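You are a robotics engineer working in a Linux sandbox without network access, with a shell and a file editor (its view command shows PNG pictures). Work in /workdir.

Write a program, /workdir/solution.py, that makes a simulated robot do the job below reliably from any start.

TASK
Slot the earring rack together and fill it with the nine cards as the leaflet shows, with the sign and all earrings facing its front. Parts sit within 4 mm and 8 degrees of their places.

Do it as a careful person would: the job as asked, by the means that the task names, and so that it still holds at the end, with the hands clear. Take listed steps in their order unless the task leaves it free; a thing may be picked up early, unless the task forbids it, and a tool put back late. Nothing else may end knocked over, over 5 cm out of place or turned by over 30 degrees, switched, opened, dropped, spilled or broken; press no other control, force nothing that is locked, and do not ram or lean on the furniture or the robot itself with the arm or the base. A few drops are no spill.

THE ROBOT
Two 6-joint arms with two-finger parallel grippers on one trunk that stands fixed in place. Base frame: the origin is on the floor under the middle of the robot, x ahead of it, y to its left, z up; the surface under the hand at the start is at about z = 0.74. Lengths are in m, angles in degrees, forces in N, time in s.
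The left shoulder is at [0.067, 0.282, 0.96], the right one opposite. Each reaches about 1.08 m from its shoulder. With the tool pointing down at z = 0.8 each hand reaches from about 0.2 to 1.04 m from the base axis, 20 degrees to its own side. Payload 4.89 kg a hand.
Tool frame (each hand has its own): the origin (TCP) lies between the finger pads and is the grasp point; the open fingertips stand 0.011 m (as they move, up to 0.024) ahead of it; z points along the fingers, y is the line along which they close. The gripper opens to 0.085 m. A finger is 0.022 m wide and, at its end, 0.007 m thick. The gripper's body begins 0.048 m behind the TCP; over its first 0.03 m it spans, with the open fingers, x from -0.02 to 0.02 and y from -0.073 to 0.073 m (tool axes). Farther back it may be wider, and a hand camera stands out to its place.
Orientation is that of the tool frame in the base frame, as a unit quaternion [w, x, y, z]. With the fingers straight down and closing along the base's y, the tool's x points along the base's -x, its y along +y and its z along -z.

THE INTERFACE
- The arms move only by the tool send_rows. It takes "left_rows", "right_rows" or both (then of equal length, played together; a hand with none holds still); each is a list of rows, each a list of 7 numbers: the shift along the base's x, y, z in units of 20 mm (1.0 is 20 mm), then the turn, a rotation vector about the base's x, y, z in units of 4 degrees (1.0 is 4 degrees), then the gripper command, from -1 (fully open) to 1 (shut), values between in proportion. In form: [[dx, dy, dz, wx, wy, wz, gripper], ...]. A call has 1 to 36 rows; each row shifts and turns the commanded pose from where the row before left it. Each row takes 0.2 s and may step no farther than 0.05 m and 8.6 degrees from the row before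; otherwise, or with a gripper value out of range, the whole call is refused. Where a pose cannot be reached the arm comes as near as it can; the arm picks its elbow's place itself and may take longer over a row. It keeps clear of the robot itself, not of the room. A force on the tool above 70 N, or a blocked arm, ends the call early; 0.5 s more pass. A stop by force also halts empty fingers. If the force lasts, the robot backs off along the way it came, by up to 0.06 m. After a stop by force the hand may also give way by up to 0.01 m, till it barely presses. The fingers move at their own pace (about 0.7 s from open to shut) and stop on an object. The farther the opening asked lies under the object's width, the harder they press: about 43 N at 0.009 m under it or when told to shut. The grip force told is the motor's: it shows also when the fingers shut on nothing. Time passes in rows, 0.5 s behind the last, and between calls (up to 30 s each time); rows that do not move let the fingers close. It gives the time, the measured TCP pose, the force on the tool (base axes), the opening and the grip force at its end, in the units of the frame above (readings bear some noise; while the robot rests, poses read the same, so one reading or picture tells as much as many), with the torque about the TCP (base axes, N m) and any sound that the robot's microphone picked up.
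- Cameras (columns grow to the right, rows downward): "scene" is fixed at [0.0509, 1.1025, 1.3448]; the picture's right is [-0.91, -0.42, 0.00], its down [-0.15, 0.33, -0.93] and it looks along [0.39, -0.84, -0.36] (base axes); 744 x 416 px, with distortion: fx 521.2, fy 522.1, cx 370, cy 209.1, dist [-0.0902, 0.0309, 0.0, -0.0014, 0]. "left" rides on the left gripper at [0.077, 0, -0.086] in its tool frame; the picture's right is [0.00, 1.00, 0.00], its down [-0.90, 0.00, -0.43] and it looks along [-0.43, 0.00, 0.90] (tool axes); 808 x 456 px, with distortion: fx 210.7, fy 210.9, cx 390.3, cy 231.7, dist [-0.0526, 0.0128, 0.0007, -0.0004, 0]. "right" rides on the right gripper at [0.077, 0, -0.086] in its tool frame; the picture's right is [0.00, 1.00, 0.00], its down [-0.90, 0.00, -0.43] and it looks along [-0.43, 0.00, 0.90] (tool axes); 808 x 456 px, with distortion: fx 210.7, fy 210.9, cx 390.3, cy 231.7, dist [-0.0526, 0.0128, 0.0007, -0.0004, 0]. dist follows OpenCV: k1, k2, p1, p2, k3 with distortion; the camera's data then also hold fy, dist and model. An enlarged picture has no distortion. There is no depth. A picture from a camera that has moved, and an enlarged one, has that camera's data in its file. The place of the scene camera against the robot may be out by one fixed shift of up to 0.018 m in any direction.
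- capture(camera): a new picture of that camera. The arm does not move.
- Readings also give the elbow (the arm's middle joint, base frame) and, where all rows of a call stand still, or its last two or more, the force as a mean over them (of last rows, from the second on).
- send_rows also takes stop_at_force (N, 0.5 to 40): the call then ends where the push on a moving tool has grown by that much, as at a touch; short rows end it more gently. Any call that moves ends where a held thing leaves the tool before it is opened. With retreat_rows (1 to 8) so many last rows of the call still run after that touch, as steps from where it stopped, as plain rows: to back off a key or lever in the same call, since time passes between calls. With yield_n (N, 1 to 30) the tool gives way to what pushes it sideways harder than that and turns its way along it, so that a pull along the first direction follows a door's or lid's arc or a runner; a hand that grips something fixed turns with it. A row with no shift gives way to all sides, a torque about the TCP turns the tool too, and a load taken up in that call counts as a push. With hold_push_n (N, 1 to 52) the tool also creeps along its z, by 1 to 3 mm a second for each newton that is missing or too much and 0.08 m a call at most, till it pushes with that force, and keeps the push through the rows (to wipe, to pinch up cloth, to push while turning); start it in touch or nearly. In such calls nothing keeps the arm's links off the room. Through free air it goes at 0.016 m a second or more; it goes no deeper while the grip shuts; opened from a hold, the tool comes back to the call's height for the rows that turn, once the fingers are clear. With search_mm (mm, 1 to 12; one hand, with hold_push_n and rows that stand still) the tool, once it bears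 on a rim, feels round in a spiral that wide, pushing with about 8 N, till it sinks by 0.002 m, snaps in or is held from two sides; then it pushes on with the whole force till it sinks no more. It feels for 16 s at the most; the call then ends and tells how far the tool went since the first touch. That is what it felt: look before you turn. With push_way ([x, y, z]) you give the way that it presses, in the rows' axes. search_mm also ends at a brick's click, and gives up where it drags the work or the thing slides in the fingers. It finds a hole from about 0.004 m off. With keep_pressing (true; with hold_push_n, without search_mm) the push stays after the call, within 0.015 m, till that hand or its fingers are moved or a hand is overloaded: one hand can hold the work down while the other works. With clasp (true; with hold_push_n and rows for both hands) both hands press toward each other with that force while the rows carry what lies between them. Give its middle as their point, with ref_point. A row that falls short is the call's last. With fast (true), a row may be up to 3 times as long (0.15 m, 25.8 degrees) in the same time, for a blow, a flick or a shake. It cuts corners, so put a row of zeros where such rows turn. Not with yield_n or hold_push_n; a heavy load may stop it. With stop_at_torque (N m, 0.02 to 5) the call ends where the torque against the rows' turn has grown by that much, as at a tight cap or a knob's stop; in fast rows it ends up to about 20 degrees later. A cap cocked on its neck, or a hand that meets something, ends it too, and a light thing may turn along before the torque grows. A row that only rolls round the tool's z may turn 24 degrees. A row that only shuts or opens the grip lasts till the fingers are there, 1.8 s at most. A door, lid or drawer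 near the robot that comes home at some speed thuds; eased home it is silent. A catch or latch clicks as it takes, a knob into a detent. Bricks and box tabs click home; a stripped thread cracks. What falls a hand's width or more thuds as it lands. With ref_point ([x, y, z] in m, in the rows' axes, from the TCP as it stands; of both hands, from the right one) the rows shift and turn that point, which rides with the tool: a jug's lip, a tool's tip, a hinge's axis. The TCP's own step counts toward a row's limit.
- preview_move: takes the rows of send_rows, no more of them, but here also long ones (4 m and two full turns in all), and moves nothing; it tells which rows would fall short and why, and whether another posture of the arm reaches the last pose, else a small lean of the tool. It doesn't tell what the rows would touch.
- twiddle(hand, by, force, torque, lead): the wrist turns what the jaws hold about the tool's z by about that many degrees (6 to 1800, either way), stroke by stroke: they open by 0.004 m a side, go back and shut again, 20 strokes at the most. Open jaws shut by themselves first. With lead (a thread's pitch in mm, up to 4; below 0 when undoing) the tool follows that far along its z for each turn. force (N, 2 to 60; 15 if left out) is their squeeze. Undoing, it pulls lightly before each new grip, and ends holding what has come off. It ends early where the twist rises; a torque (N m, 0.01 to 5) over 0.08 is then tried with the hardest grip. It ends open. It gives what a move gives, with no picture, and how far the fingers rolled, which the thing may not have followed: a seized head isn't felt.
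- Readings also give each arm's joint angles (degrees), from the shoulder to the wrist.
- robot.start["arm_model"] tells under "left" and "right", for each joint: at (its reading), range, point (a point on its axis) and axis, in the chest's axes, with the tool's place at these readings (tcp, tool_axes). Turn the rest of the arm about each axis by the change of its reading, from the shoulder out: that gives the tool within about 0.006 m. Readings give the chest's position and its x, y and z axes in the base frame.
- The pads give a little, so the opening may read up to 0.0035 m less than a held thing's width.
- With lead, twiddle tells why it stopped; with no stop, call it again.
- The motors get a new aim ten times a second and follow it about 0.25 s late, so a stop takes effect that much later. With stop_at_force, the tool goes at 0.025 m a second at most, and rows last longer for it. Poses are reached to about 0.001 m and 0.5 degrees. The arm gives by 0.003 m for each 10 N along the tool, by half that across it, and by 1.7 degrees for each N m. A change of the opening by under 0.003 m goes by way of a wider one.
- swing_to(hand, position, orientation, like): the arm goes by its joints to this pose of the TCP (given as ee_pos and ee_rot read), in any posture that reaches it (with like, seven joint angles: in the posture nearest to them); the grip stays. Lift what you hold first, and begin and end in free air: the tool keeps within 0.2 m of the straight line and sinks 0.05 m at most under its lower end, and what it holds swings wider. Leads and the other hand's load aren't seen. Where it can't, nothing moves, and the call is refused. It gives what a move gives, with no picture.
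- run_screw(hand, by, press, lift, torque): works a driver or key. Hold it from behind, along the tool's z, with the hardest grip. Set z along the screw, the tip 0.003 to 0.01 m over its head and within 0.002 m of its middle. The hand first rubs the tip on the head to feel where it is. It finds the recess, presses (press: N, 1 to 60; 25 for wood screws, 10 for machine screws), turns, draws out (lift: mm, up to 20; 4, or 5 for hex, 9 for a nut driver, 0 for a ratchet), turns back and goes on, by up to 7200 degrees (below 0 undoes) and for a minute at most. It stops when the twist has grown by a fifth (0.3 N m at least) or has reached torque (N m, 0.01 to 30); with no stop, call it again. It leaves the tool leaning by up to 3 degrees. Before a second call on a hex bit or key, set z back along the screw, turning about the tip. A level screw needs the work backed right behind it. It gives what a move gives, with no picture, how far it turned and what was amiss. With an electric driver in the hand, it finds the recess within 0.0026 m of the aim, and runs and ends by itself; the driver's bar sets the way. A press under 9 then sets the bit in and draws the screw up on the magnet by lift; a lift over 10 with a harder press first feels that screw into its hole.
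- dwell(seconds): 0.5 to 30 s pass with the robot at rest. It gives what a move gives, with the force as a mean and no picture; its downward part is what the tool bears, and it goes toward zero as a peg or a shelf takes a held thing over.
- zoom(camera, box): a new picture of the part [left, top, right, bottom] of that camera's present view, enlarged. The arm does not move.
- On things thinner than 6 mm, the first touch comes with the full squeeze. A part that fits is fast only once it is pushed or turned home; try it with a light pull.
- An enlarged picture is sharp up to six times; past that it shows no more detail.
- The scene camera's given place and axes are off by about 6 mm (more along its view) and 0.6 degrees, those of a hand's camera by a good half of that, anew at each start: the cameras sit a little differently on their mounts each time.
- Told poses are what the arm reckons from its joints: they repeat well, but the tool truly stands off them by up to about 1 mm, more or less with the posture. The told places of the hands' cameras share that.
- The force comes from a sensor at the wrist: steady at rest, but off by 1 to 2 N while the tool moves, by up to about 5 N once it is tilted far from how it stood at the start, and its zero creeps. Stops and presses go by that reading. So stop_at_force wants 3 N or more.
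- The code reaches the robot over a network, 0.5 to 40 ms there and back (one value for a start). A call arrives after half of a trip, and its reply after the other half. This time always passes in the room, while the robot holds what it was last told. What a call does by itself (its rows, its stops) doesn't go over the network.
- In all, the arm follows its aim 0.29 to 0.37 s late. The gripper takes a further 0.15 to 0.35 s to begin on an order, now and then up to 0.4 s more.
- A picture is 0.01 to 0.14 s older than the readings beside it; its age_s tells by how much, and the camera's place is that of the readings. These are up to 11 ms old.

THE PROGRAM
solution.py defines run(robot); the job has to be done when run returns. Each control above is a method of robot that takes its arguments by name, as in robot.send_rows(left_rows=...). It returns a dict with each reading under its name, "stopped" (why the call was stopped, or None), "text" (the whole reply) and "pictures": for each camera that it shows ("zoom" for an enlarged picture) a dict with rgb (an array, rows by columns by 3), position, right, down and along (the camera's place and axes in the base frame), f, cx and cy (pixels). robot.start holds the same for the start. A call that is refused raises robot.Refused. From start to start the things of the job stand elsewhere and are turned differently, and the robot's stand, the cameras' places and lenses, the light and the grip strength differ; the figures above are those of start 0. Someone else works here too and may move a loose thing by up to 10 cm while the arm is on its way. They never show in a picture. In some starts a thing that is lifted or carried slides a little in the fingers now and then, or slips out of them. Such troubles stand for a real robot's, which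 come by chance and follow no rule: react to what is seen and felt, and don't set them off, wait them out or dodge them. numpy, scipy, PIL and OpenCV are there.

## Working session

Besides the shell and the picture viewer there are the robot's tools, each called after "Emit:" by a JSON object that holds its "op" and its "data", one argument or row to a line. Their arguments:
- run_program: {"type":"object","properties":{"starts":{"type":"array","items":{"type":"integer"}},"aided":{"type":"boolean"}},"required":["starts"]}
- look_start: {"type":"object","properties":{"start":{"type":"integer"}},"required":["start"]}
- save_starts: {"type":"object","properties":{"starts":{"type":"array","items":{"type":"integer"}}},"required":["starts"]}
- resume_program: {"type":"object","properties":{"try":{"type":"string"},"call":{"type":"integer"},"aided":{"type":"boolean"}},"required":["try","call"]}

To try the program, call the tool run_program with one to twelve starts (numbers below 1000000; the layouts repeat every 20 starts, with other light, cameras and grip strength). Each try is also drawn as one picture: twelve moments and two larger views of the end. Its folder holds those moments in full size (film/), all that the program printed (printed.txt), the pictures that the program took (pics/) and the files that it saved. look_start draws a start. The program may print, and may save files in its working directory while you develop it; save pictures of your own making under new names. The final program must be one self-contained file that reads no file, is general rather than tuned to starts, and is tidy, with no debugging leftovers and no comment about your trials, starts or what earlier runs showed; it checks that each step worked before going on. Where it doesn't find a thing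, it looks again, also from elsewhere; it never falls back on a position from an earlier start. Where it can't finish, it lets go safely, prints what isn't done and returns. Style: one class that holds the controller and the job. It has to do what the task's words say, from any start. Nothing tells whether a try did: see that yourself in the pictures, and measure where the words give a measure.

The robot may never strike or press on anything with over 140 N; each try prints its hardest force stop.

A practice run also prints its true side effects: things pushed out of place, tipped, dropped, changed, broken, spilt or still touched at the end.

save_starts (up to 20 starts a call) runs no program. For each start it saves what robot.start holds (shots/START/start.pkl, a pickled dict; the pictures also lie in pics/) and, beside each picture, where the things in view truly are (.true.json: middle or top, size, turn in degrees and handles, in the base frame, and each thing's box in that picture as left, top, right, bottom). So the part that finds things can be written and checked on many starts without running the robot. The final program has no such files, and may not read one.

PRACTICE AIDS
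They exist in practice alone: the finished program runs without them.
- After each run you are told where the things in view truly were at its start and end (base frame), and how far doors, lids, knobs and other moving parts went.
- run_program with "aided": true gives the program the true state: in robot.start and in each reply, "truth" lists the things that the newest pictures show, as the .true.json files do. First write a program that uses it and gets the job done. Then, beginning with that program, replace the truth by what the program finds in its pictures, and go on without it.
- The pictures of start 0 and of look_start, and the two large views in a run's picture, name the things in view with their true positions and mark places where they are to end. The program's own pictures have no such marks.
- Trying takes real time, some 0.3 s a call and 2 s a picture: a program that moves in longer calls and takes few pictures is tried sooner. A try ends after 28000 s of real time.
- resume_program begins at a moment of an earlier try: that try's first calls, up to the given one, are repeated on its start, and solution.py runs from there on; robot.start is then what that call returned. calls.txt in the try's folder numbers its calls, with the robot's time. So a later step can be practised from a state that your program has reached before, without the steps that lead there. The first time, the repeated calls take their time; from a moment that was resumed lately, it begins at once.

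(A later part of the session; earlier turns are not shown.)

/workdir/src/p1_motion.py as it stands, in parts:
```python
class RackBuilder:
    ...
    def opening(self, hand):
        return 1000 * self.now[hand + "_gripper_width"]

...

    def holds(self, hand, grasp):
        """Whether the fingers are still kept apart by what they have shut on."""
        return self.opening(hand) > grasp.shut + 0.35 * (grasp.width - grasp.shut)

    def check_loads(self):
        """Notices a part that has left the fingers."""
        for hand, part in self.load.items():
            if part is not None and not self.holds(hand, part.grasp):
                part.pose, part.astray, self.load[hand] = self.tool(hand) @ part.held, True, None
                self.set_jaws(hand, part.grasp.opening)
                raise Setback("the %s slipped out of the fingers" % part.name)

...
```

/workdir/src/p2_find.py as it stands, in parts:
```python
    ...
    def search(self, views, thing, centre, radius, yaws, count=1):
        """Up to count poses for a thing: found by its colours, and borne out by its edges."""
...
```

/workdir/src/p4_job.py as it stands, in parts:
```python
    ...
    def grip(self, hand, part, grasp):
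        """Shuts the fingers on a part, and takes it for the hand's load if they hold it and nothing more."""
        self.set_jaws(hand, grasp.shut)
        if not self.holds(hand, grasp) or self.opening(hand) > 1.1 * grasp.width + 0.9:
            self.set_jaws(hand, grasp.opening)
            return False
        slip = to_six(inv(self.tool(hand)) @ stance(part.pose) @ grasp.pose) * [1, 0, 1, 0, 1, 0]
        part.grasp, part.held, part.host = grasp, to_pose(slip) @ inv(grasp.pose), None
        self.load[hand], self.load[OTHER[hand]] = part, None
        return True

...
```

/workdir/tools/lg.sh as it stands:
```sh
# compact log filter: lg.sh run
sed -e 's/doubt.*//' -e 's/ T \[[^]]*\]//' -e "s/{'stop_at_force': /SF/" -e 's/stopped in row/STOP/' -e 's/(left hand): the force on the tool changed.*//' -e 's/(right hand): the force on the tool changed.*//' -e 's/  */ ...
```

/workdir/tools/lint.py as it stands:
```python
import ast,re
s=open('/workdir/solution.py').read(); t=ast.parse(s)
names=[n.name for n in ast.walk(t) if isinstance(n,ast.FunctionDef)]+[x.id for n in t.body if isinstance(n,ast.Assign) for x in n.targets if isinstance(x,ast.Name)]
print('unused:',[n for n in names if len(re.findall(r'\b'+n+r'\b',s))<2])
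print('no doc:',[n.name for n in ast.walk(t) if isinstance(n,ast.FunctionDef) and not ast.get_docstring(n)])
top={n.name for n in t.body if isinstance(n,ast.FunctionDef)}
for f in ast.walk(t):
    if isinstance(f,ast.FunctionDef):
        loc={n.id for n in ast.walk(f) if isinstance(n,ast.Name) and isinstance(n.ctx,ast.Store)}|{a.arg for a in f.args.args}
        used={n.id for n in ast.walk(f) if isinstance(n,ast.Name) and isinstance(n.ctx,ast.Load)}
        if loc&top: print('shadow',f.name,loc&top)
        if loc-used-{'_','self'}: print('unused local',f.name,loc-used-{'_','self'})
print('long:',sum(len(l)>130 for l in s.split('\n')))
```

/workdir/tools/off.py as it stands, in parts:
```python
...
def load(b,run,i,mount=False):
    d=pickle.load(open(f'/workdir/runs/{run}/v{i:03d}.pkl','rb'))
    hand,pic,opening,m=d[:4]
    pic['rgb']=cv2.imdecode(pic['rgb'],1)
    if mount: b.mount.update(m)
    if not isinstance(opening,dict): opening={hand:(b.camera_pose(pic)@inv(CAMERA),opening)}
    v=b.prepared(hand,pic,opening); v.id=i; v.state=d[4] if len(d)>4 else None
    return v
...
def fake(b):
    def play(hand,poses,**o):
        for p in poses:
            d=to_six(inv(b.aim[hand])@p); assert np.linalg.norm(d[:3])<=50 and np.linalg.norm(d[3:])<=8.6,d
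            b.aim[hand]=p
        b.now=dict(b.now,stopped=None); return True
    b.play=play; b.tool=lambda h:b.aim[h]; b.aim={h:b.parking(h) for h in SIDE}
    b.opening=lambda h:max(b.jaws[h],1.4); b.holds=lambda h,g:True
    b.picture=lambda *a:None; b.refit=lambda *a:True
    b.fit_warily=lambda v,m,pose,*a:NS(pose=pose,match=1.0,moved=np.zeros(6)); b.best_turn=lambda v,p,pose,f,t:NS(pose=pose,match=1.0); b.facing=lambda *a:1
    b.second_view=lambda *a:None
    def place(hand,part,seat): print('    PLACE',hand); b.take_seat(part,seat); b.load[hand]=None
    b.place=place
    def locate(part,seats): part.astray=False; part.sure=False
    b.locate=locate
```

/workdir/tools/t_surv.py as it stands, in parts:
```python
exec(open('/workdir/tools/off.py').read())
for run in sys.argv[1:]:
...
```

```bash
cd /workdir && sh tools/lg.sh 034 2>/dev/null | cut -c1-200 | head -5; grep -E "SETBACK|LOCATE|NUDGE|HANDOVER|EXAMINE|FORCED|TRUTH|VERIFY|PICK|SEATED" runs/034_start355/log.txt | cut -c1-220 | head -120
```

```text
[49 t145 r228] PICK panel [916.83 170.75 746.08] left tip [ 0. -6. 33.] z [ 0.    0.26 -0.97] w 9 world z [ 0.21 -0.15 -0.97]
[64 t186 r280] SEATED panel [-85.   0.   0.]
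[65 t188 r282]   TRUTH stepped side panel [744. -11. 846.] -167.0 0
[67 t190 r285] VERIFY panel 0.91 [0.05 0.04 0.02 0.05 0.02 0.1 ]
[67 t190 r285] PICK panel [887.31 126.45 745.93] left tip [ 0. -6. 33.] z [ 0.    0.26 -0.97] w 9 world z [ 0.22 -0.14 -0.97]
[72 t203 r298] FORCED DROP panel [829.39 107.25 936.78]
[73 t207 r302]   TRUTH stepped side panel [749. 120. 838.] -139.0 16
[74 t209 r304]   TRUTH stepped side panel [746. 117. 839.] -138.0 11
[75 t212 r308]   TRUTH rack base [ 552. -132.  749.] -150.0 0
[75 t212 r308]   TRUTH stepped side panel [626. -89. 846.] -150.0 0
[75 t212 r308]   TRUTH stepped side panel [589.  20. 818.] -159.0 41
[75 t212 r308]   TRUTH black earring card [518. 224. 779.] -89.0 2
[75 t212 r308]   TRUTH black earring card [560. 153. 779.] -89.0 2
[75 t212 r308]   TRUTH black earring card [596. 297. 779.] -89.0 2
[75 t212 r308]   TRUTH white earring card [516. 295. 779.] -89.0 2
[75 t212 r308]   TRUTH white earring card [558. 225. 779.] -89.0 2
[75 t212 r308]   TRUTH white earring card [600. 154. 779.] -89.0 2
[75 t212 r308]   TRUTH brown earring card [520. 151. 779.] -89.0 2
[75 t212 r308]   TRUTH brown earring card [556. 296. 779.] -89.0 2
[75 t212 r308]   TRUTH brown earring card [598. 226. 779.] -89.0 2
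[75 t212 r308] SETBACK the left hand was held up
[77 t216 r312]   TRUTH stepped side panel [575.   7. 779.] -146.0 69
[77 t216 r312] SETBACK the panel slipped out of the fingers
[88 t248 r386] LOCATE panel [574.56   6.31 780.26] y [ 0.56 -0.83  0.  ] z [-0.78 -0.52  0.35] False False
[88 t248 r386] PICK panel [652.32  58.55 745.26] right tip [  3.54  60.   149.05] z [ 0.97  0.   -0.26] w 20 world z [-0.08 -0.05 -1.  ]
[97 t305 r433] EXAMINE panel 0.92 [-0.36  0.02  0.88 -0.06 -0.22  0.49]
[102 t323 r457] HANDOVER left 0.92 [ 0.35 -0.02  0.26  0.45  0.07 -0.07] grasp [  -0.    -16.14   54.75 -113.44  113.44   25.15] tools [[ -0.23   0.67  -0.71]
[115 t354 r516] SEATED panel [85.  0.  0.]
[116 t355 r517]   TRUTH stepped side panel [ 477. -175.  846.] -150.0 1
[118 t357 r521] VERIFY panel 0.92 [ 0.13  0.21  0.28 -0.01  0.    0.01]
[118 t357 r522] PICK rail [ 669.36 -364.08  740.45] right tip [0. 0. 7.] z [ 0.  0. -1.] w 22 world z [ 0.  0. -1.]
[124 t377 r550] FORCED DROP rail [ 622.32 -274.65  999.71]
[125 t382 r557]   TRUTH slotted rail [ 627. -289.  751.] -100.0 0
[127 t386 r561] SETBACK the rail slipped out of the fingers
[137 t411 r641] LOCATE rail [ 626.86 -289.82  752.  ] y [-0.98  0.18 -0.03] z [-0.03  0.01  1.  ] True False
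[137 t411 r642] PICK rail [ 627.16 -289.91  740.5 ] right tip [0. 0. 7.] z [ 0.  0. -1.] w 22 world z [ 0.03 -0.01 -1.  ]
[150 t471 r730] SEATED rail [  0. -48.  25.]
[151 t472 r731]   TRUTH slotted rail [528. -90. 782.] -150.0 0
[153 t473 r735] VERIFY rail 1.0 [ 0.4   0.72  0.73  0.08 -0.07 -0.09]
[153 t473 r736] PICK rail [ 716.58 -274.58  740.59] right tip [0. 0. 7.] z [ 0.  0. -1.] w 22 world z [ 0. -0. -1.]
[158 t490 r763] FORCED DROP rail [ 547.68 -125.48  900.86]
[159 t498 r781]   TRUTH slotted rail [ 548. -125.  812.] -150.0 0
[161 t502 r786] SETBACK the rail slipped out of the fingers
[172 t528 r866] LOCATE rail [ 548.06 -125.25  813.15] y [-0.5   0.86 -0.  ] z [-0.  0.  1.] True False
[172 t528 r866] SEATED rail [ 0. -8. 55.]
[172 t528 r868] PICK rail [ 551.33 -310.84  740.81] right tip [0. 0. 7.] z [-0.17  0.   -0.98] w 22 world z [-0.09 -0.15 -0.98]
[179 t579 r934] FORCED DROP rail [ 557.39 -268.27  999.07]
[180 t582 r941]   TRUTH slotted rail [ 520. -271.  751.] -150.0 90
[182 t586 r945] SETBACK the rail slipped out of the fingers
[192 t611 r1015] LOCATE rail [ 520.65 -272.28  751.1 ] y [ 0.01 -0.02 -1.  ] z [-0.5   0.86 -0.02] False False
[192 t611 r1015] PICK rail [ 526.46 -282.21  751.38] right tip [-50.     3.48  11.5 ] z [ 0.  1. -0.] w 23 world z [ 0.01 -0.02 -1.  ]
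[201 t664 r1092] EXAMINE rail 0.87 [-0.56  0.66  2.06  0.16 -0.08 -0.34]
[205 t679 r1125] HANDOVER left 0.72 [ 0.03 -0.56 -0.55  0.1   0.27 -0.04] grasp [   4.17    0.     30.64   -0.   -170.     -0.  ] tools [[   0.4     0.71   -0.58]
[220 t718 r1202] SEATED rail [ 0. 32. 85.]
[221 t719 r1204]   TRUTH slotted rail [ 568. -160.  842.] -150.0 0
[223 t720 r1207] VERIFY rail 0.83 [-0.01 -0.3   0.27  0.11 -0.05  0.07]
[223 t720 r1208] PICK black card [562.39 152.19 747.56] left tip [ 0.  0. 50.] z [ 0.  0. -1.] w 1.4 world z [ 0.04  0.   -1.  ]
[235 t749 r1255] SEATED black card [-64. -48.  37.]
[236 t750 r1257]   TRUTH black earring card [581. -55. 815.] -150.0 2
[238 t752 r1262] VERIFY black card 0.6 [ 0.26  0.2   0.84 -0.8   0.49 -0.39]
[238 t752 r1262] PICK black card [521.47 223.53 746.58] left tip [ 0.  0. 50.] z [ 0.  0. -1.] w 1.4 world z [ 0.04 -0.   -1.  ]
[245 t769 r1291]   TRUTH black earring card [490. 223. 750.] -89.0 112
[245 t769 r1291] SETBACK the black card slipped out of the fingers
[255 t796 r1351] LOCATE black card [489.09 222.16 751.99] y [-0.37 -0.02  0.93] z [-0.93 -0.02 -0.37] False False
[255 t796 r1354] NUDGE left [539.05 251.01 763.41] [-84.87 -49.     0.  ] z [ 0.51  0.29 -0.81] y [0.7  0.4  0.59]
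[259 t837 r1401]   TRUTH black earring card [482. 221. 748.] -89.0 109
[270 t862 r1464] LOCATE black card [481.54 220.68 749.9 ] y [-0.33  0.01  0.95] z [-0.94 -0.02 -0.33] False False
[270 t862 r1466] NUDGE left [481.54 258.77 741.8 ] [  -0. -138.    0.] z [ 0. -0. -1.] y [0. 1. 0.]
[273 t899 r1514]   TRUTH black earring card [471.  92. 743.] -90.0 90
[284 t921 r1567] LOCATE black card [471.39  91.87 745.1 ] y [ 0. -0.  1.] z [-1.  0.  0.] False False
[289 t954 r1605]   TRUTH black earring card [471.  89. 752.] -89.0 90
[301 t984 r1672] EXAMINE black card 0.98 [-0.36  0.12 -0.13 -0.06  2.36 -1.58]
[305 t997 r1698] HANDOVER right 0.72 [-0.49  0.34 -0.15  1.95 -0.02 -0.12] grasp [   8.   -0.   74. -180.    0.    0.] tools [[ -0.35  -0.73  -0.59]
[317 t1027 r1761] SEATED black card [  0. -48.  37.]
[318 t1029 r1763]   TRUTH black earring card [526. -86. 815.] -150.0 3
[320 t1031 r1767] VERIFY black card 0.72 [-0.26  0.48 -0.69  0.12  0.1   0.03]
[320 t1031 r1767] PICK black card [600.04 297.16 747.14] left tip [ 0.  0. 50.] z [ 0.  0. -1.] w 1.4 world z [ 0.04 -0.   -1.  ]
[334 t1068 r1838] SEATED black card [ 64. -48.  37.]
[335 t1069 r1841]   TRUTH black earring card [ 471. -119.  815.] -150.0 3
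[337 t1071 r1844] VERIFY black card 0.74 [-0.38  0.07  0.27  0.45  0.31 -0.08]
[337 t1071 r1845] PICK white card [603.48 153.08 747.23] left tip [ 0.  0. 50.] z [ 0.  0. -1.] w 1.4 world z [ 0.04  0.   -1.  ]
[349 t1098 r1897] SEATED white card [ 0. -8. 67.]
[350 t1099 r1899]   TRUTH white earring card [ 547. -122.  845.] -150.0 1
[352 t1101 r1903] VERIFY white card 0.8 [-0.2   0.82  0.19 -1.41 -0.26 -0.45]
[352 t1101 r1903] PICK white card [562.03 224.24 747.08] left tip [ 8.  0. 50.] z [ 0.  0. -1.] w 1.4 world z [ 0.04  0.   -1.  ]
[364 t1128 r1954] SEATED white card [-64.  -8.  67.]
[365 t1130 r1957]   TRUTH white earring card [601. -89. 845.] -150.0 3
[367 t1131 r1960] VERIFY white card 0.71 [ 0.18 -0.26  0.38  0.71  0.16  0.05]
[367 t1131 r1961] PICK white card [520.6  295.31 746.64] left tip [-8.  0. 50.] z [ 0.  0. -1.] w 1.4 world z [ 0.04  0.   -1.  ]
[382 t1165 r2022] SEATED white card [64. -8. 67.]
[383 t1166 r2023]   TRUTH white earring card [ 491. -153.  845.] -150.0 3
[385 t1168 r2027] VERIFY white card 0.79 [-0.26  0.14  1.2  -0.34  0.37 -0.07]
[385 t1168 r2028] PICK brown card [525.11 150.99 746.54] right tip [ 0.  0. 50.] z [-0.  0. -1.] w 1.4 world z [ 0.04  0.   -1.  ]
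[401 t1211 r2090] SEATED brown card [ 0. 32. 97.]
[402 t1212 r2092]   TRUTH brown earring card [ 567. -156.  875.] -150.0 1
[404 t1214 r2095] VERIFY brown card 0.74 [-0.48  0.65 -0.64 -0.33 -0.17  0.06]
[404 t1214 r2096] PICK brown card [602.13 225.32 747.74] left tip [ 8.  0. 50.] z [ 0.  0. -1.] w 1.4 world z [ 0.04  0.   -1.  ]
[420 t1254 r2161] SEATED brown card [-64.  32.  97.]
[421 t1256 r2162]   TRUTH brown earring card [ 622. -124.  875.] -150.0 1
[423 t1257 r2165] VERIFY brown card 0.62 [ 0.39  0.31  0.28 -1.23  0.64 -0.65]
[423 t1257 r2166] PICK brown card [561.05 296.2  747.46] left tip [-8.  0. 50.] z [ 0.  0. -1.] w 1.4 world z [ 0.04  0.   -1.  ]
[436 t1291 r2211] SEATED brown card [64. 32. 97.]
[437 t1293 r2213]   TRUTH brown earring card [ 511. -188.  875.] -150.0 2
[439 t1294 r2216] VERIFY brown card 0.74 [ 0.05  0.08 -0.74 -0.62  0.38 -0.05]
[439 t1294 r2216] PICK sign [ 792.94 -296.86  746.44] right tip [10.  0. 23.] z [-0.  0. -1.] w 4 world z [ 0.  0. -1.]
[447 t1329 r2252] FORCED DROP sign [ 793.93 -308.09  916.25]
[448 t1332 r2255]   TRUTH green sign [ 788. -302.  758.] -91.0 90
[450 t1335 r2257] SETBACK the sign slipped out of the fingers
[460 t1360 r2307] LOCATE sign [ 787.91 -303.05  758.2 ] y [-0.04 -0.    1.  ] z [-1.    0.02 -0.04] False False
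[460 t1360 r2307] PICK sign [ 810.88 -303.48  759.24] right tip [-45.    -3.75  23.  ] z [ 0. -1.  0.] w 46 world z [ 0.04  0.   -1.  ]
[470 t1413 r2384] EXAMINE sign 0.88 [-0.44 -0.75  0.73 -2.06  0.11  0.21]
[474 t1423 r2403] HANDOVER left 0.98 [ 0.03  0.35 -0.35  0.02  0.1   0.16] grasp [  10.   -0.   47. -180.    0.    0.] tools [[ -0.16   0.47  -0.87]
[487 t1458 r2463] SEATED sign [  0.  60. 172.]
[488 t1459 r2465]   TRUTH green sign [ 582. -184.  941.] -150.0 0
[490 t1461 r2468] VERIFY sign 0.88 [ 0.56  0.85  0.74 -0.23 -0.19  0.28]
[501 t1490 r2505] VERIFY sign 0.98 [0.22 0.14 0.47 0.   0.04 0.12]
[501 t1490 r2506] VERIFY white card 0.77 [-0.45  0.82  1.27  0.14 -0.08 -0.13]
[501 t1490 r2506] VERIFY black card 0.79 [-0.01 -0.28 -0.48  0.04  0.03  0.14]
[501 t1490 r2506] VERIFY brown card 0.87 [-0.75  0.27 -0.93  0.02 -0.06  0.01]
[501 t1490 r2506] VERIFY brown card 0.83 [-0.46  0.59  0.2   0.09 -0.27  0.12]
```

View /workdir/runs/034_start355/film.png

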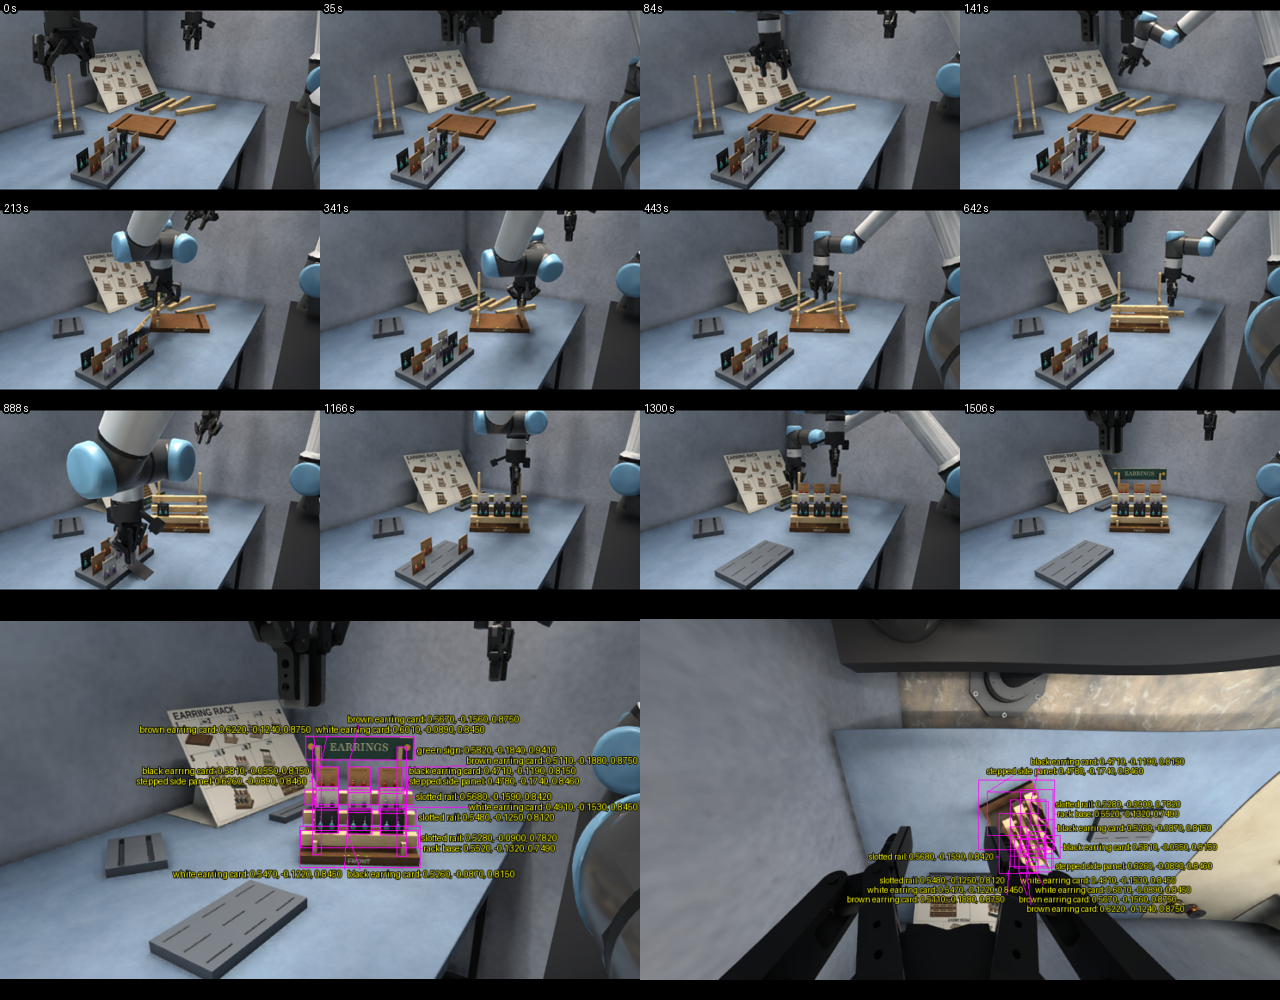

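```bash
cd /workdir && grep -E "^\[(7[0-7]) " runs/034_start355/log.txt | grep -v " fit " | cut -c1-250 | grep -v "earring card"; for s in 341 343 344 347 349 350 352 356 358; do echo == $s; grep -E "SETBACK|FORCED|NUDGE|EXAMINE|HANDOVER" runs/034_start$s/log.txt | cut -c1-100; done
```

```text
[70 t199 r292]   play l 12 {'stop_at_force': 7} err [-0.47 -0.31  0.65 -0.08  0.6   0.13] F [ 0.1 -0.3  0.6] T [ 0.07  0.02 -0.01] w29.9/85.3 
[71 t200 r294]   play l 1  err [-0.47 -0.31  0.65 -0.08  0.6   0.13] F [ 0.  -0.7  0.8] T [0.13 0.   0.  ] w8.8/85.3 
[72 t203 r297]   play l 6 {'stop_at_force': 14} err [-0.52 -0.31  0.46 -0.08  0.6   0.13] F [-0.1 -0.5 -1. ] T [ 0.07 -0.01  0.  ] w8.8/85.3 
[72 t203 r297]     held [-0.48 -0.4   0.05] 0
[72 t203 r298] FORCED DROP panel [829.39 107.25 936.78]
[73 t207 r302]   TRUTH stepped side panel [749. 120. 838.] -139.0 16
[73 t207 r302]   TEXT heard: thud
[74 t209 r304]   play l 4  err [-2.05  0.78 -2.67 -1.23  0.21  0.39] F [0.5 1.1 5.8] T [ 0.3 -0.4  0. ] w12.2/85.3 
[74 t209 r304]   TRUTH stepped side panel [746. 117. 839.] -138.0 11
[75 t212 r308]   play l 15  err [-6.   -2.09 -8.69 -2.37  0.51  0.65] F [-8.2 -3.6 20.6] T [ 0.56 -1.11  0.08] w59.5/85.3 
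[75 t212 r308]   TRUTH rack base [ 552. -132.  749.] -150.0 0
[75 t212 r308]   TRUTH stepped side panel [626. -89. 846.] -150.0 0
[75 t212 r308]   TRUTH stepped side panel [589.  20. 818.] -159.0 41
[75 t212 r308] SETBACK the left hand was held up
[77 t216 r312]   play l 1  err [ 0.  0.  0.  0. -0.  0.] F [-0.1 -0.3 -0.1] T [ 0.04 -0.04 -0.01] w29.9/85.3 
[77 t216 r312]   TRUTH stepped side panel [575.   7. 779.] -146.0 69
[77 t216 r312]   play l 4  err [ 3.95  1.75  9.28  1.47 -0.26 -0.26] F [-0.1 -0.3 -0.1] T [ 0.04 -0.04 -0.01] w29.9/85.3 
[77 t216 r312] SETBACK the panel slipped out of the fingers
== 341
[305 t746 r1392] FORCED DROP sign [ 717.62 -282.6  1003.18]
[308 t755 r1408] SETBACK the sign slipped out of the fingers
[328 t839 r1564] EXAMINE sign 0.97 [-0.3   0.37  1.61 -0.14 -0.17 -0.04]
[332 t849 r1583] HANDOVER left 0.95 [-1.39  0.58  0.01  0.05  0.04 -0.09] grasp [-10.   0.  47.   0.
== 343
[293 t788 r1379] FORCED DROP sign [ 678.08 -304.83  996.65]
[296 t797 r1394] SETBACK the sign slipped out of the fingers
[316 t878 r1532] EXAMINE sign 0.97 [ 0.07 -0.57 -0.06  0.28 -0.18  0.43]
[321 t900 r1573] HANDOVER left 1.0 [-0.11 -1.56 -0.47 -0.11  0.08 -0.21] grasp [  10.   -0.   47. -1
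== 344
[54 t159 r286] FORCED DROP panel [778.95  40.15 847.52]
[57 t165 r295] SETBACK the panel slipped out of the fingers
[79 t252 r410] EXAMINE panel 0.92 [-0.37 -0.23  0.41 -0.22  0.38 -0.11]
[83 t264 r425] HANDOVER left 0.94 [ 0.43  0.26  0.63 -0.07 -0.18 -0.19] grasp [  -0.    -16.14   54.
[139 t404 r636] FORCED DROP rail [ 619.66 -124.63  945.74]
[142 t413 r649] SETBACK the rail slipped out of the fingers
[173 t546 r924] EXAMINE rail 0.81 [-0.27 -0.15 -0.31 -0.08  0.09  0.25]
[247 t709 r1291] SETBACK the black card slipped out of the fingers
== 347
[86 t236 r397] FORCED DROP rail [ 507.75 -265.85  877.16]
[89 t242 r402] SETBACK the rail slipped out of the fingers
[358 t863 r1721] FORCED DROP sign [ 842.33 -354.88  942.59]
[361 t870 r1733] SETBACK the sign slipped out of the fingers
== 349
[55 t164 r272] FORCED DROP panel [785.27 233.39 997.14]
[58 t174 r287] SETBACK the panel slipped out of the fingers
[81 t259 r423] NUDGE left [632.73 186.31 741.8 ] [ 49.   -84.87   0.  ] z [ 0.  0. -1.] y [-0.5   0.
[119 t432 r720] NUDGE left [640.17 178.29 741.8 ] [ 49.   -84.87   0.  ] z [ 0.  0. -1.] y [-0.5   0
[144 t555 r948] EXAMINE panel 0.93 [ 0.02 -0.24  0.09  0.56 -0.    0.36]
[149 t572 r983] HANDOVER right 0.93 [ 0.06  0.53 -1.16 -0.22  0.04 -0.  ] grasp [  -0.    -16.14   5
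[212 t732 r1292] FORCED DROP rail [ 469.63 -280.07  998.25]
[215 t741 r1304] SETBACK the rail slipped out of the fingers
[415 t1247 r2229] FORCED DROP sign [ 532.87 -116.28 1011.7 ]
[419 t1260 r2247] SETBACK the sign slipped out of the fingers
[439 t1333 r2361] NUDGE right [640.91 -81.99 759.3 ] [ -69.   -119.51    0.  ] z [-0.  0. -1.] y [-0
[476 t1512 r2619] EXAMINE sign 0.83 [-0.02 -0.05 -0.    0.96 -0.18 -0.31]
[478 t1516 r2622] SETBACK the sign slipped out of the fingers
[502 t1610 r2724] EXAMINE sign 0.98 [-0.23 -0.32  0.56 -0.22  0.02  0.07]
[508 t1636 r2749] HANDOVER right 0.78 [ 0.27 -0.16 -0.22 -0.02 -0.01  0.06] grasp [  10.   -0.   47.
== 350
[130 t364 r507] FORCED DROP rail [ 583.68   21.71 1000.01]
[133 t373 r521] SETBACK the rail slipped out of the fingers
[224 t649 r1079] SETBACK the white card slipped out of the fingers
== 352
[129 t348 r510] FORCED DROP rail [ 477.65 -401.47  967.35]
[132 t356 r521] SETBACK the rail slipped out of the fingers
[323 t859 r1496] FORCED DROP sign [ 744.39 -152.57  984.17]
[326 t868 r1510] SETBACK the sign slipped out of the fingers
[346 t943 r1630] EXAMINE sign 0.99 [ 0.66  0.26 -0.92  0.15  0.07  0.1 ]
[352 t967 r1673] HANDOVER left 1.0 [-1.36 -1.49 -0.66 -0.1   0.21 -0.06] grasp [-14.17   0.    46.64
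== 356
[115 t301 r455] FORCED DROP rail [624.64 -65.39 911.89]
[118 t309 r464] SETBACK the rail slipped out of the fingers
[316 t819 r1484] FORCED DROP sign [ 721.93 -199.07  975.61]
[319 t826 r1496] SETBACK the sign slipped out of the fingers
[338 t901 r1622] EXAMINE sign 0.86 [ 1.11  0.25  0.64  0.48  0.08 -0.26]
[342 t914 r1644] HANDOVER left 1.0 [-0.12  0.41 -0.05  0.02  0.41  0.  ] grasp [  14.17   -0.     46
== 358
[96 t263 r390] FORCED DROP rail [ 509.71 -299.35  878.73]
[99 t270 r395] SETBACK the rail slipped out of the fingers
[155 t430 r663] FORCED DROP rail [ 489.54  -83.83 1000.88]
[158 t441 r676] SETBACK the rail slipped out of the fingers
[198 t622 r1020] EXAMINE rail 0.79 [-1.51  0.28  0.6  -1.62 -0.3  -0.16]
[366 t1028 r1782] FORCED DROP sign [ 702.38 -287.2   963.37]
[369 t1034 r1793] SETBACK the sign slipped out of the fingers
```

```bash
cd /workdir && for d in runs/02[6-8]_* runs/03[134]_*; do grep -B3 -E "SETBACK the .* slipped" $d/log.txt | grep -E "play" | grep -E "left the|slip|held thing|stopp|[a-z]{4,} [a-z]+ [a-z]+ *$" | cut -c1-260; done | grep -v " $" | head -30; python3 - <<'E'
import re,glob,collections
# openings while a part is held
out=collections.defaultdict(list)
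for f in glob.glob('/workdir/runs/02[6-8]_*/log.txt')+glob.glob('/workdir/runs/03[134]_*/log.txt'):
    held=None;first=None
    for l in open(f):
        m=re.search(r'PICK (\w+(?: card)?) .*\] (left|right) tip.* w ([\d.]+) ',l)
        if m: held=(m[1].split()[-1],m[2],float(m[3])); first=None; stage=0; continue
        if held and re.search('SEATED|SETBACK|HANDOVER|FORCED',l): held=None
        m=re.search(r'play (l|r) (\d+) .* w([\d.]+)/([\d.]+)',l)
        if held and m:
            w=float(m[3] if held[1]=='left' else m[4])
            if first is None:
                if m[2]=='1' and w<held[2]*1.1+1: first=w
            elif m[2]!='1' or w<held[2]+3: out[held[0],held[2]].append((round(w-first,1),f.split('/')[3],l[:12]))
for k,v in out.items():
    v.sort(); print(k,len(v),v[-4:])
E
```

```text
('panel', 9.0) 802 [(0.0, '034_start358', '[85 t236 r36'), (21.1, '026_start100', '[77 t184 r18'), (21.1, '027_start104', '[65 t170 r24'), (21.2, '028_start200', '[73 t202 r28')]
('rail', 22.0) 1311 [(20.3, '031_start311', '[155 t482 r6'), (20.4, '028_start217', '[112 t287 r3'), (20.5, '033_start335', '[109 t272 r3'), (23.3, '033_start328', '[107 t283 r3')]
('card', 1.4) 3164 [(15.6, '031_start314', '[301 t868 r1'), (15.6, '033_start326', '[299 t747 r9'), (15.6, '034_start344', '[247 t709 r1'), (15.6, '034_start350', '[224 t649 r1')]
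('sign', 4.0) 408 [(0.0, '034_start358', '[391 t1110 r'), (0.0, '034_start358', '[392 t1111 r'), (0.0, '034_start358', '[393 t1116 r'), (20.0, '033_start335', '[327 t810 r1')]
('panel', 20.0) 80 [(0.0, '034_start355', '[94 t299 r42'), (0.0, '034_start355', '[95 t305 r42'), (0.0, '034_start355', '[98 t311 r44'), (0.0, '034_start355', '[99 t314 r44')]
('sign', 46.0) 60 [(0.0, '034_start356', '[340 t912 r1'), (0.0, '034_start356', '[341 t914 r1'), (12.0, '033_start326', '[377 t1040 r'), (12.4, '034_start349', '[478 t1516 r')]
('card', 32.0) 14 [(0.0, '031_start312', '[330 t941 r1'), (0.0, '031_start312', '[334 t956 r1'), (0.0, '031_start312', '[335 t960 r1'), (0.0, '031_start312', '[336 t962 r1')]
('rail', 23.0) 16 [(0.0, '034_start355', '[199 t664 r1'), (0.0, '034_start355', '[202 t671 r1'), (0.0, '034_start355', '[203 t677 r1'), (0.0, '034_start355', '[204 t679 r1')]
```

```bash
cd /workdir && grep -B7 -m1 -E "SETBACK the panel slipped" runs/026_start100/log.txt | grep -v " fit " | cut -c1-260;  grep -B7 -m1 -E "SETBACK the panel slipped" runs/028_start200/log.txt | grep -v " fit "| cut -c1-260; grep -B7 -m1 -E "SETBACK the rail slipped" runs/028_start217/log.txt | grep -v " fit "| cut -c1-260; grep -h -i -E "left the|stopp" runs/028_start217/calls.txt | head -5 | cut -c1-300; python3 - <<'E'
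import re,glob,collections
out=collections.defaultdict(list)
for f in glob.glob('/workdir/runs/02[6-8]_*/log.txt')+glob.glob('/workdir/runs/03[134]_*/log.txt'):
    held=None;first=None
    for l in open(f):
        m=re.search(r'PICK (\w+(?: card)?) .*\] (left|right) tip.* w ([\d.]+) ',l)
        if m: held=(m[1].split()[-1],m[2],float(m[3])); first=None; stage=0; continue
        if held and re.search('SEATED|SETBACK|HANDOVER|FORCED',l): held=None
        m=re.search(r'play (l|r) (\d+) .* w([\d.]+)/([\d.]+)',l)
        if held and m:
            w=float(m[3] if held[1]=='left' else m[4])
            if first is None:
                if m[2]=='1' and w<held[2]*1.1+1: first=w
            elif m[2]!='1' and w<held[2]+10: out[held[0],held[2]].append((round(w-held[2],1),f.split('/')[3],l[:12]))
for k,v in out.items():
    v.sort(); print(k,len(v),v[-3:])
E
```

```text
[69 t167 r174] PICK panel [791.16 221.56 746.37] left tip [ 0. -6. 33.] z [ 0.    0.26 -0.97] w 9 world z [ 0.26 -0.05 -0.97]
[72 t176 r180]   play l 12 {'stop_at_force': 7} err [-0.03 -0.13 -0.93 -0.31  0.73 -0.  ] F [ 0.8  0.2 -0.8] T [-0.04  0.06 -0.02] w30.0/85.1 
[73 t178 r182]   play l 1  err [-0.02 -0.03 -0.93  0.11  0.46 -0.17] F [1.2 0.2 0.1] T [-0.02  0.14 -0.03] w8.9/85.1 
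[74 t180 r184]   play l 6 {'stop_at_force': 14} err [ 0.66 -0.25 -1.01  0.12  0.57 -0.18] F [-0.3 -0.5 -1.3] T [ 0.06 -0.06  0.  ] w8.9/85.1 
[77 t184 r188]   play l 1  err [-0.01 -0.31 -0.2  -0.   -0.   -0.  ] F [ 0.9  0.3 -1.3] T [-0.06  0.06 -0.04] w30.0/85.1 
[77 t184 r188]   play l 39  err [-40.53 354.38 -95.97  -3.12  -0.07 -12.9 ] F [ 0.9  0.3 -1.3] T [-0.06  0.06 -0.04] w30.0/85.1 
[77 t184 r188] SETBACK the panel slipped out of the fingers
[68 t190 r272]   play l 12 {'stop_at_force': 7} err [ 0.08  0.17 -0.02 -0.22 -0.45 -0.04] F [-0.3  0.4 -0.4] T [-0.03 -0.07 -0.03] w30.0/85.3 
[69 t192 r273]   play l 1  err [ 0.08  0.17 -0.02 -0.33 -0.44 -0.02] F [-0.7  0.2 -0.7] T [-0.03 -0.13 -0.03] w8.8/85.3 
[70 t194 r277]   play l 6 {'stop_at_force': 14} err [ 0.35  0.16  0.63 -0.33 -0.31 -0.03] F [ 0.   0.5 -1.4] T [-0.06  0.   -0.04] w8.8/85.3 
[73 t202 r287]   play l 1  err [-0.58  1.41 -0.88  0.   -0.   -0.  ] F [-0.5  0.5 -0.9] T [-0.08 -0.11 -0.03] w30.0/85.3 
[73 t202 r287]   play l 39  err [ -49.51   78.05 -173.8    -0.79   -0.04   -2.86] F [-0.5  0.5 -0.9] T [-0.08 -0.11 -0.03] w30.0/85.3 
[73 t202 r287] SETBACK the panel slipped out of the fingers
[107 t277 r388]   play r 12 {'stop_at_force': 7} err [-0.92 -0.17  0.19  0.24  0.09  0.01] F [-1.   0.  -0.5] T [ 0.02 -0.11  0.03] w18.8/42.0 
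[108 t279 r390]   play r 1  err [-0.82 -0.16  0.19  0.24  0.09  0.01] F [-0.4  0.2 -0.1] T [-0.03 -0.03  0.04] w18.8/22.0 
[109 t281 r392]   play r 6 {'stop_at_force': 14} err [-0.75  0.54  0.59  0.24  0.09  0.01] F [-0.8  0.3 -0.5] T [-0.05 -0.1   0.  ] w18.8/22.0 
[112 t287 r399]   play r 1  err [ 0.5  -0.08  1.2  -0.   -0.    0.  ] F [-0.7  0.4 -0.2] T [-0.07 -0.09  0.01] w18.8/42.4 
[112 t287 r399]   play r 44  err [ 101.28 -287.81 -124.87    0.2    -0.26  -95.9 ] F [-0.7  0.4 -0.2] T [-0.07 -0.09  0.01] w18.8/42.4 
[112 t287 r399] SETBACK the rail slipped out of the fingers
('panel', 9.0) 797 [(0.2, '026_start101', '[54 t136 r13'), (0.2, '026_start101', '[63 t156 r15'), (0.2, '033_start321', '[82 t206 r30')]
('rail', 22.0) 1296 [(0.1, '034_start358', '[208 t656 r1'), (0.1, '034_start358', '[93 t252 r37'), (0.1, '034_start358', '[96 t263 r38')]
('card', 1.4) 3150 [(0.0, '034_start355', '[432 t1285 r'), (0.0, '034_start355', '[435 t1288 r'), (0.0, '034_start355', '[436 t1291 r')]
('sign', 4.0) 406 [(0.2, '031_start319', '[360 t952 r1'), (0.2, '031_start319', '[363 t955 r1'), (0.2, '031_start319', '[364 t960 r1')]
('panel', 20.0) 77 [(0.1, '034_start355', '[95 t305 r42'), (0.1, '034_start355', '[98 t311 r44'), (0.1, '034_start355', '[99 t314 r44')]
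('sign', 46.0) 58 [(0.1, '034_start352', '[349 t957 r1'), (0.1, '034_start352', '[350 t965 r1'), (0.1, '034_start352', '[351 t967 r1')]
('card', 32.0) 14 [(-1.1, '031_start307', '[413 t1248 r'), (-1.1, '031_start307', '[415 t1257 r'), (-1.1, '031_start307', '[416 t1259 r')]
('rail', 23.0) 16 [(1.4, '031_start312', '[146 t449 r6'), (1.4, '031_start312', '[147 t456 r6'), (1.4, '031_start312', '[148 t458 r6')]
```

```bash
cd /workdir && ls runs/034_start355 | grep -v "^v[0-9]"; grep -l -r -i "dropped" runs/03*/*.txt runs/03*/*.json 2>/dev/null | head; ls runs/*.* 2>/dev/null | head
```

```text
calls.txt
film
film.png
fits.pkl
log.txt
pics
printed.txt
solution.py
```

```bash
cd /workdir && python3 - <<'E'
p='src/p1_motion.py'; s=open(p).read()
old=s[s.index('    def holds('):s.index('        for hand, part in self.load.items():\n            if part is not None and not self.holds')]
new='''    def holds(self, hand, grasp, leeway):
        """Whether the fingers are kept apart by what they have shut on, and hardly by more than its width."""
        return grasp.shut + 0.35 * (grasp.width - grasp.shut) < self.opening(hand) < 1.1 * grasp.width + leeway

    def check_loads(self):
        """Notices a part that has left the fingers or got wedged between them."""
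'''
s=s.replace(old,new).replace("not self.holds(hand, part.grasp):","not self.holds(hand, part.grasp, 1.8):")
open(p,'w').write(s)
p='src/p4_job.py'; s=open(p).read()
s=s.replace("if not self.holds(hand, grasp) or self.opening(hand) > 1.1 * grasp.width + 0.9:","if not self.holds(hand, grasp, 0.9):")
open(p,'w').write(s)
p='tools/off.py'; s=open(p).read()
s=s.replace("b.holds=lambda h,g:True","b.holds=lambda h,g,l:True")
open(p,'w').write(s)
E
grep -n "holds(" src/*.py; cat final.sh; sh final.sh && python3 tools/lint.py; wc solution.py; grep -n "note(" solution.py; tail -12 solution.py
```

```text
src/p1_motion.py:107:    def holds(self, hand, grasp, leeway):
src/p1_motion.py:114:            if part is not None and not self.holds(hand, part.grasp, 1.8):
src/p4_job.py:73:        if not self.holds(hand, grasp, 0.9):
python3 - <<'P'
import glob,re
s=''.join(open(f).read().rstrip('\n')+'\n'+('\n\n' if 'p0' in f or 'p4' in f else '\n') for f in sorted(glob.glob('/workdir/src/p*.py')))
s=re.sub(r'(?m)^ *self\.note\(.*\n','',s)
s+='def run(robot):\n    RackBuilder(robot).run()\n'
compile(s,'solution.py','exec'); open('/workdir/solution.py','w').write(s); print('final', s.count('\n'), 'lines')
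P
final 1831 lines
unused: ['__init__']
no doc: ['shift', 'to_six', 'inv', 'unit', 'heading', 'grid', 'rectangle', 'solid', 'corners', 'run', '__init__', 'opening', 'go', 'set_jaws', 'travel', 'parking', 'park', 'camera_pose', 'group_model', 'shift_group', 'withdrawn', 'free_seats', 'at', 'attempt', 'base_at', 'residuals', 'roomy']
long: 0
  1831  13450 109219 solution.py
        for hand in SIDE:
            try:
                self.aim[hand] = self.tool(hand)
                if self.load[hand] is not None:
                    self.set_down(hand)
                self.park(hand)
            except Exception as trouble:
                print("The %s hand is not clear: %s." % (hand, trouble))


def run(robot):
    RackBuilder(robot).run()
```

```bash
cd /workdir && python3 - <<'E'
import re,glob,collections
n=0
for f in sorted(glob.glob('/workdir/runs/02[6-8]_*/log.txt')+glob.glob('/workdir/runs/03[134]_*/log.txt')):
    L=open(f).read().split('\n')
    for i,l in enumerate(L):
        m=re.search(r'HANDOVER (left|right)',l)
        if not m: continue
        giver=1 if m[1]=='left' else 0
        before=[re.search(r'w([\d.]+)/([\d.]+)',x) for x in L[max(0,i-60):i] if ' play ' in x][-1]
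        after=[re.search(r'w([\d.]+)/([\d.]+)',x) for x in L[i:i+60] if ' play ' in x][:6]
        g=[float(a[giver+1]) for a in [before]+after[:2]]; r=[float(a[2-giver]) for a in after[1:]]
        n+=1
        if max(g)-g[0]>0.3 or max(r)-r[0]>0.3: print(f.split('/')[3],l[:14],g,r)
print(n)
E
```

```text
027_start108 [78 t204 r280] [20.1, 20.1, 20.1] [8.7, 8.7, 8.7, 9.3, 9.3]
031_start307 [141 t437 r578 [20.1, 20.1, 20.1] [8.7, 8.7, 9.3, 9.3, 9.3]
033_start325 [96 t305 r405] [20.0, 20.0, 20.0] [8.8, 8.8, 8.8, 8.8, 9.2]
033_start328 [79 t218 r316] [20.0, 20.0, 20.0] [8.8, 8.8, 8.8, 8.8, 9.2]
61
```

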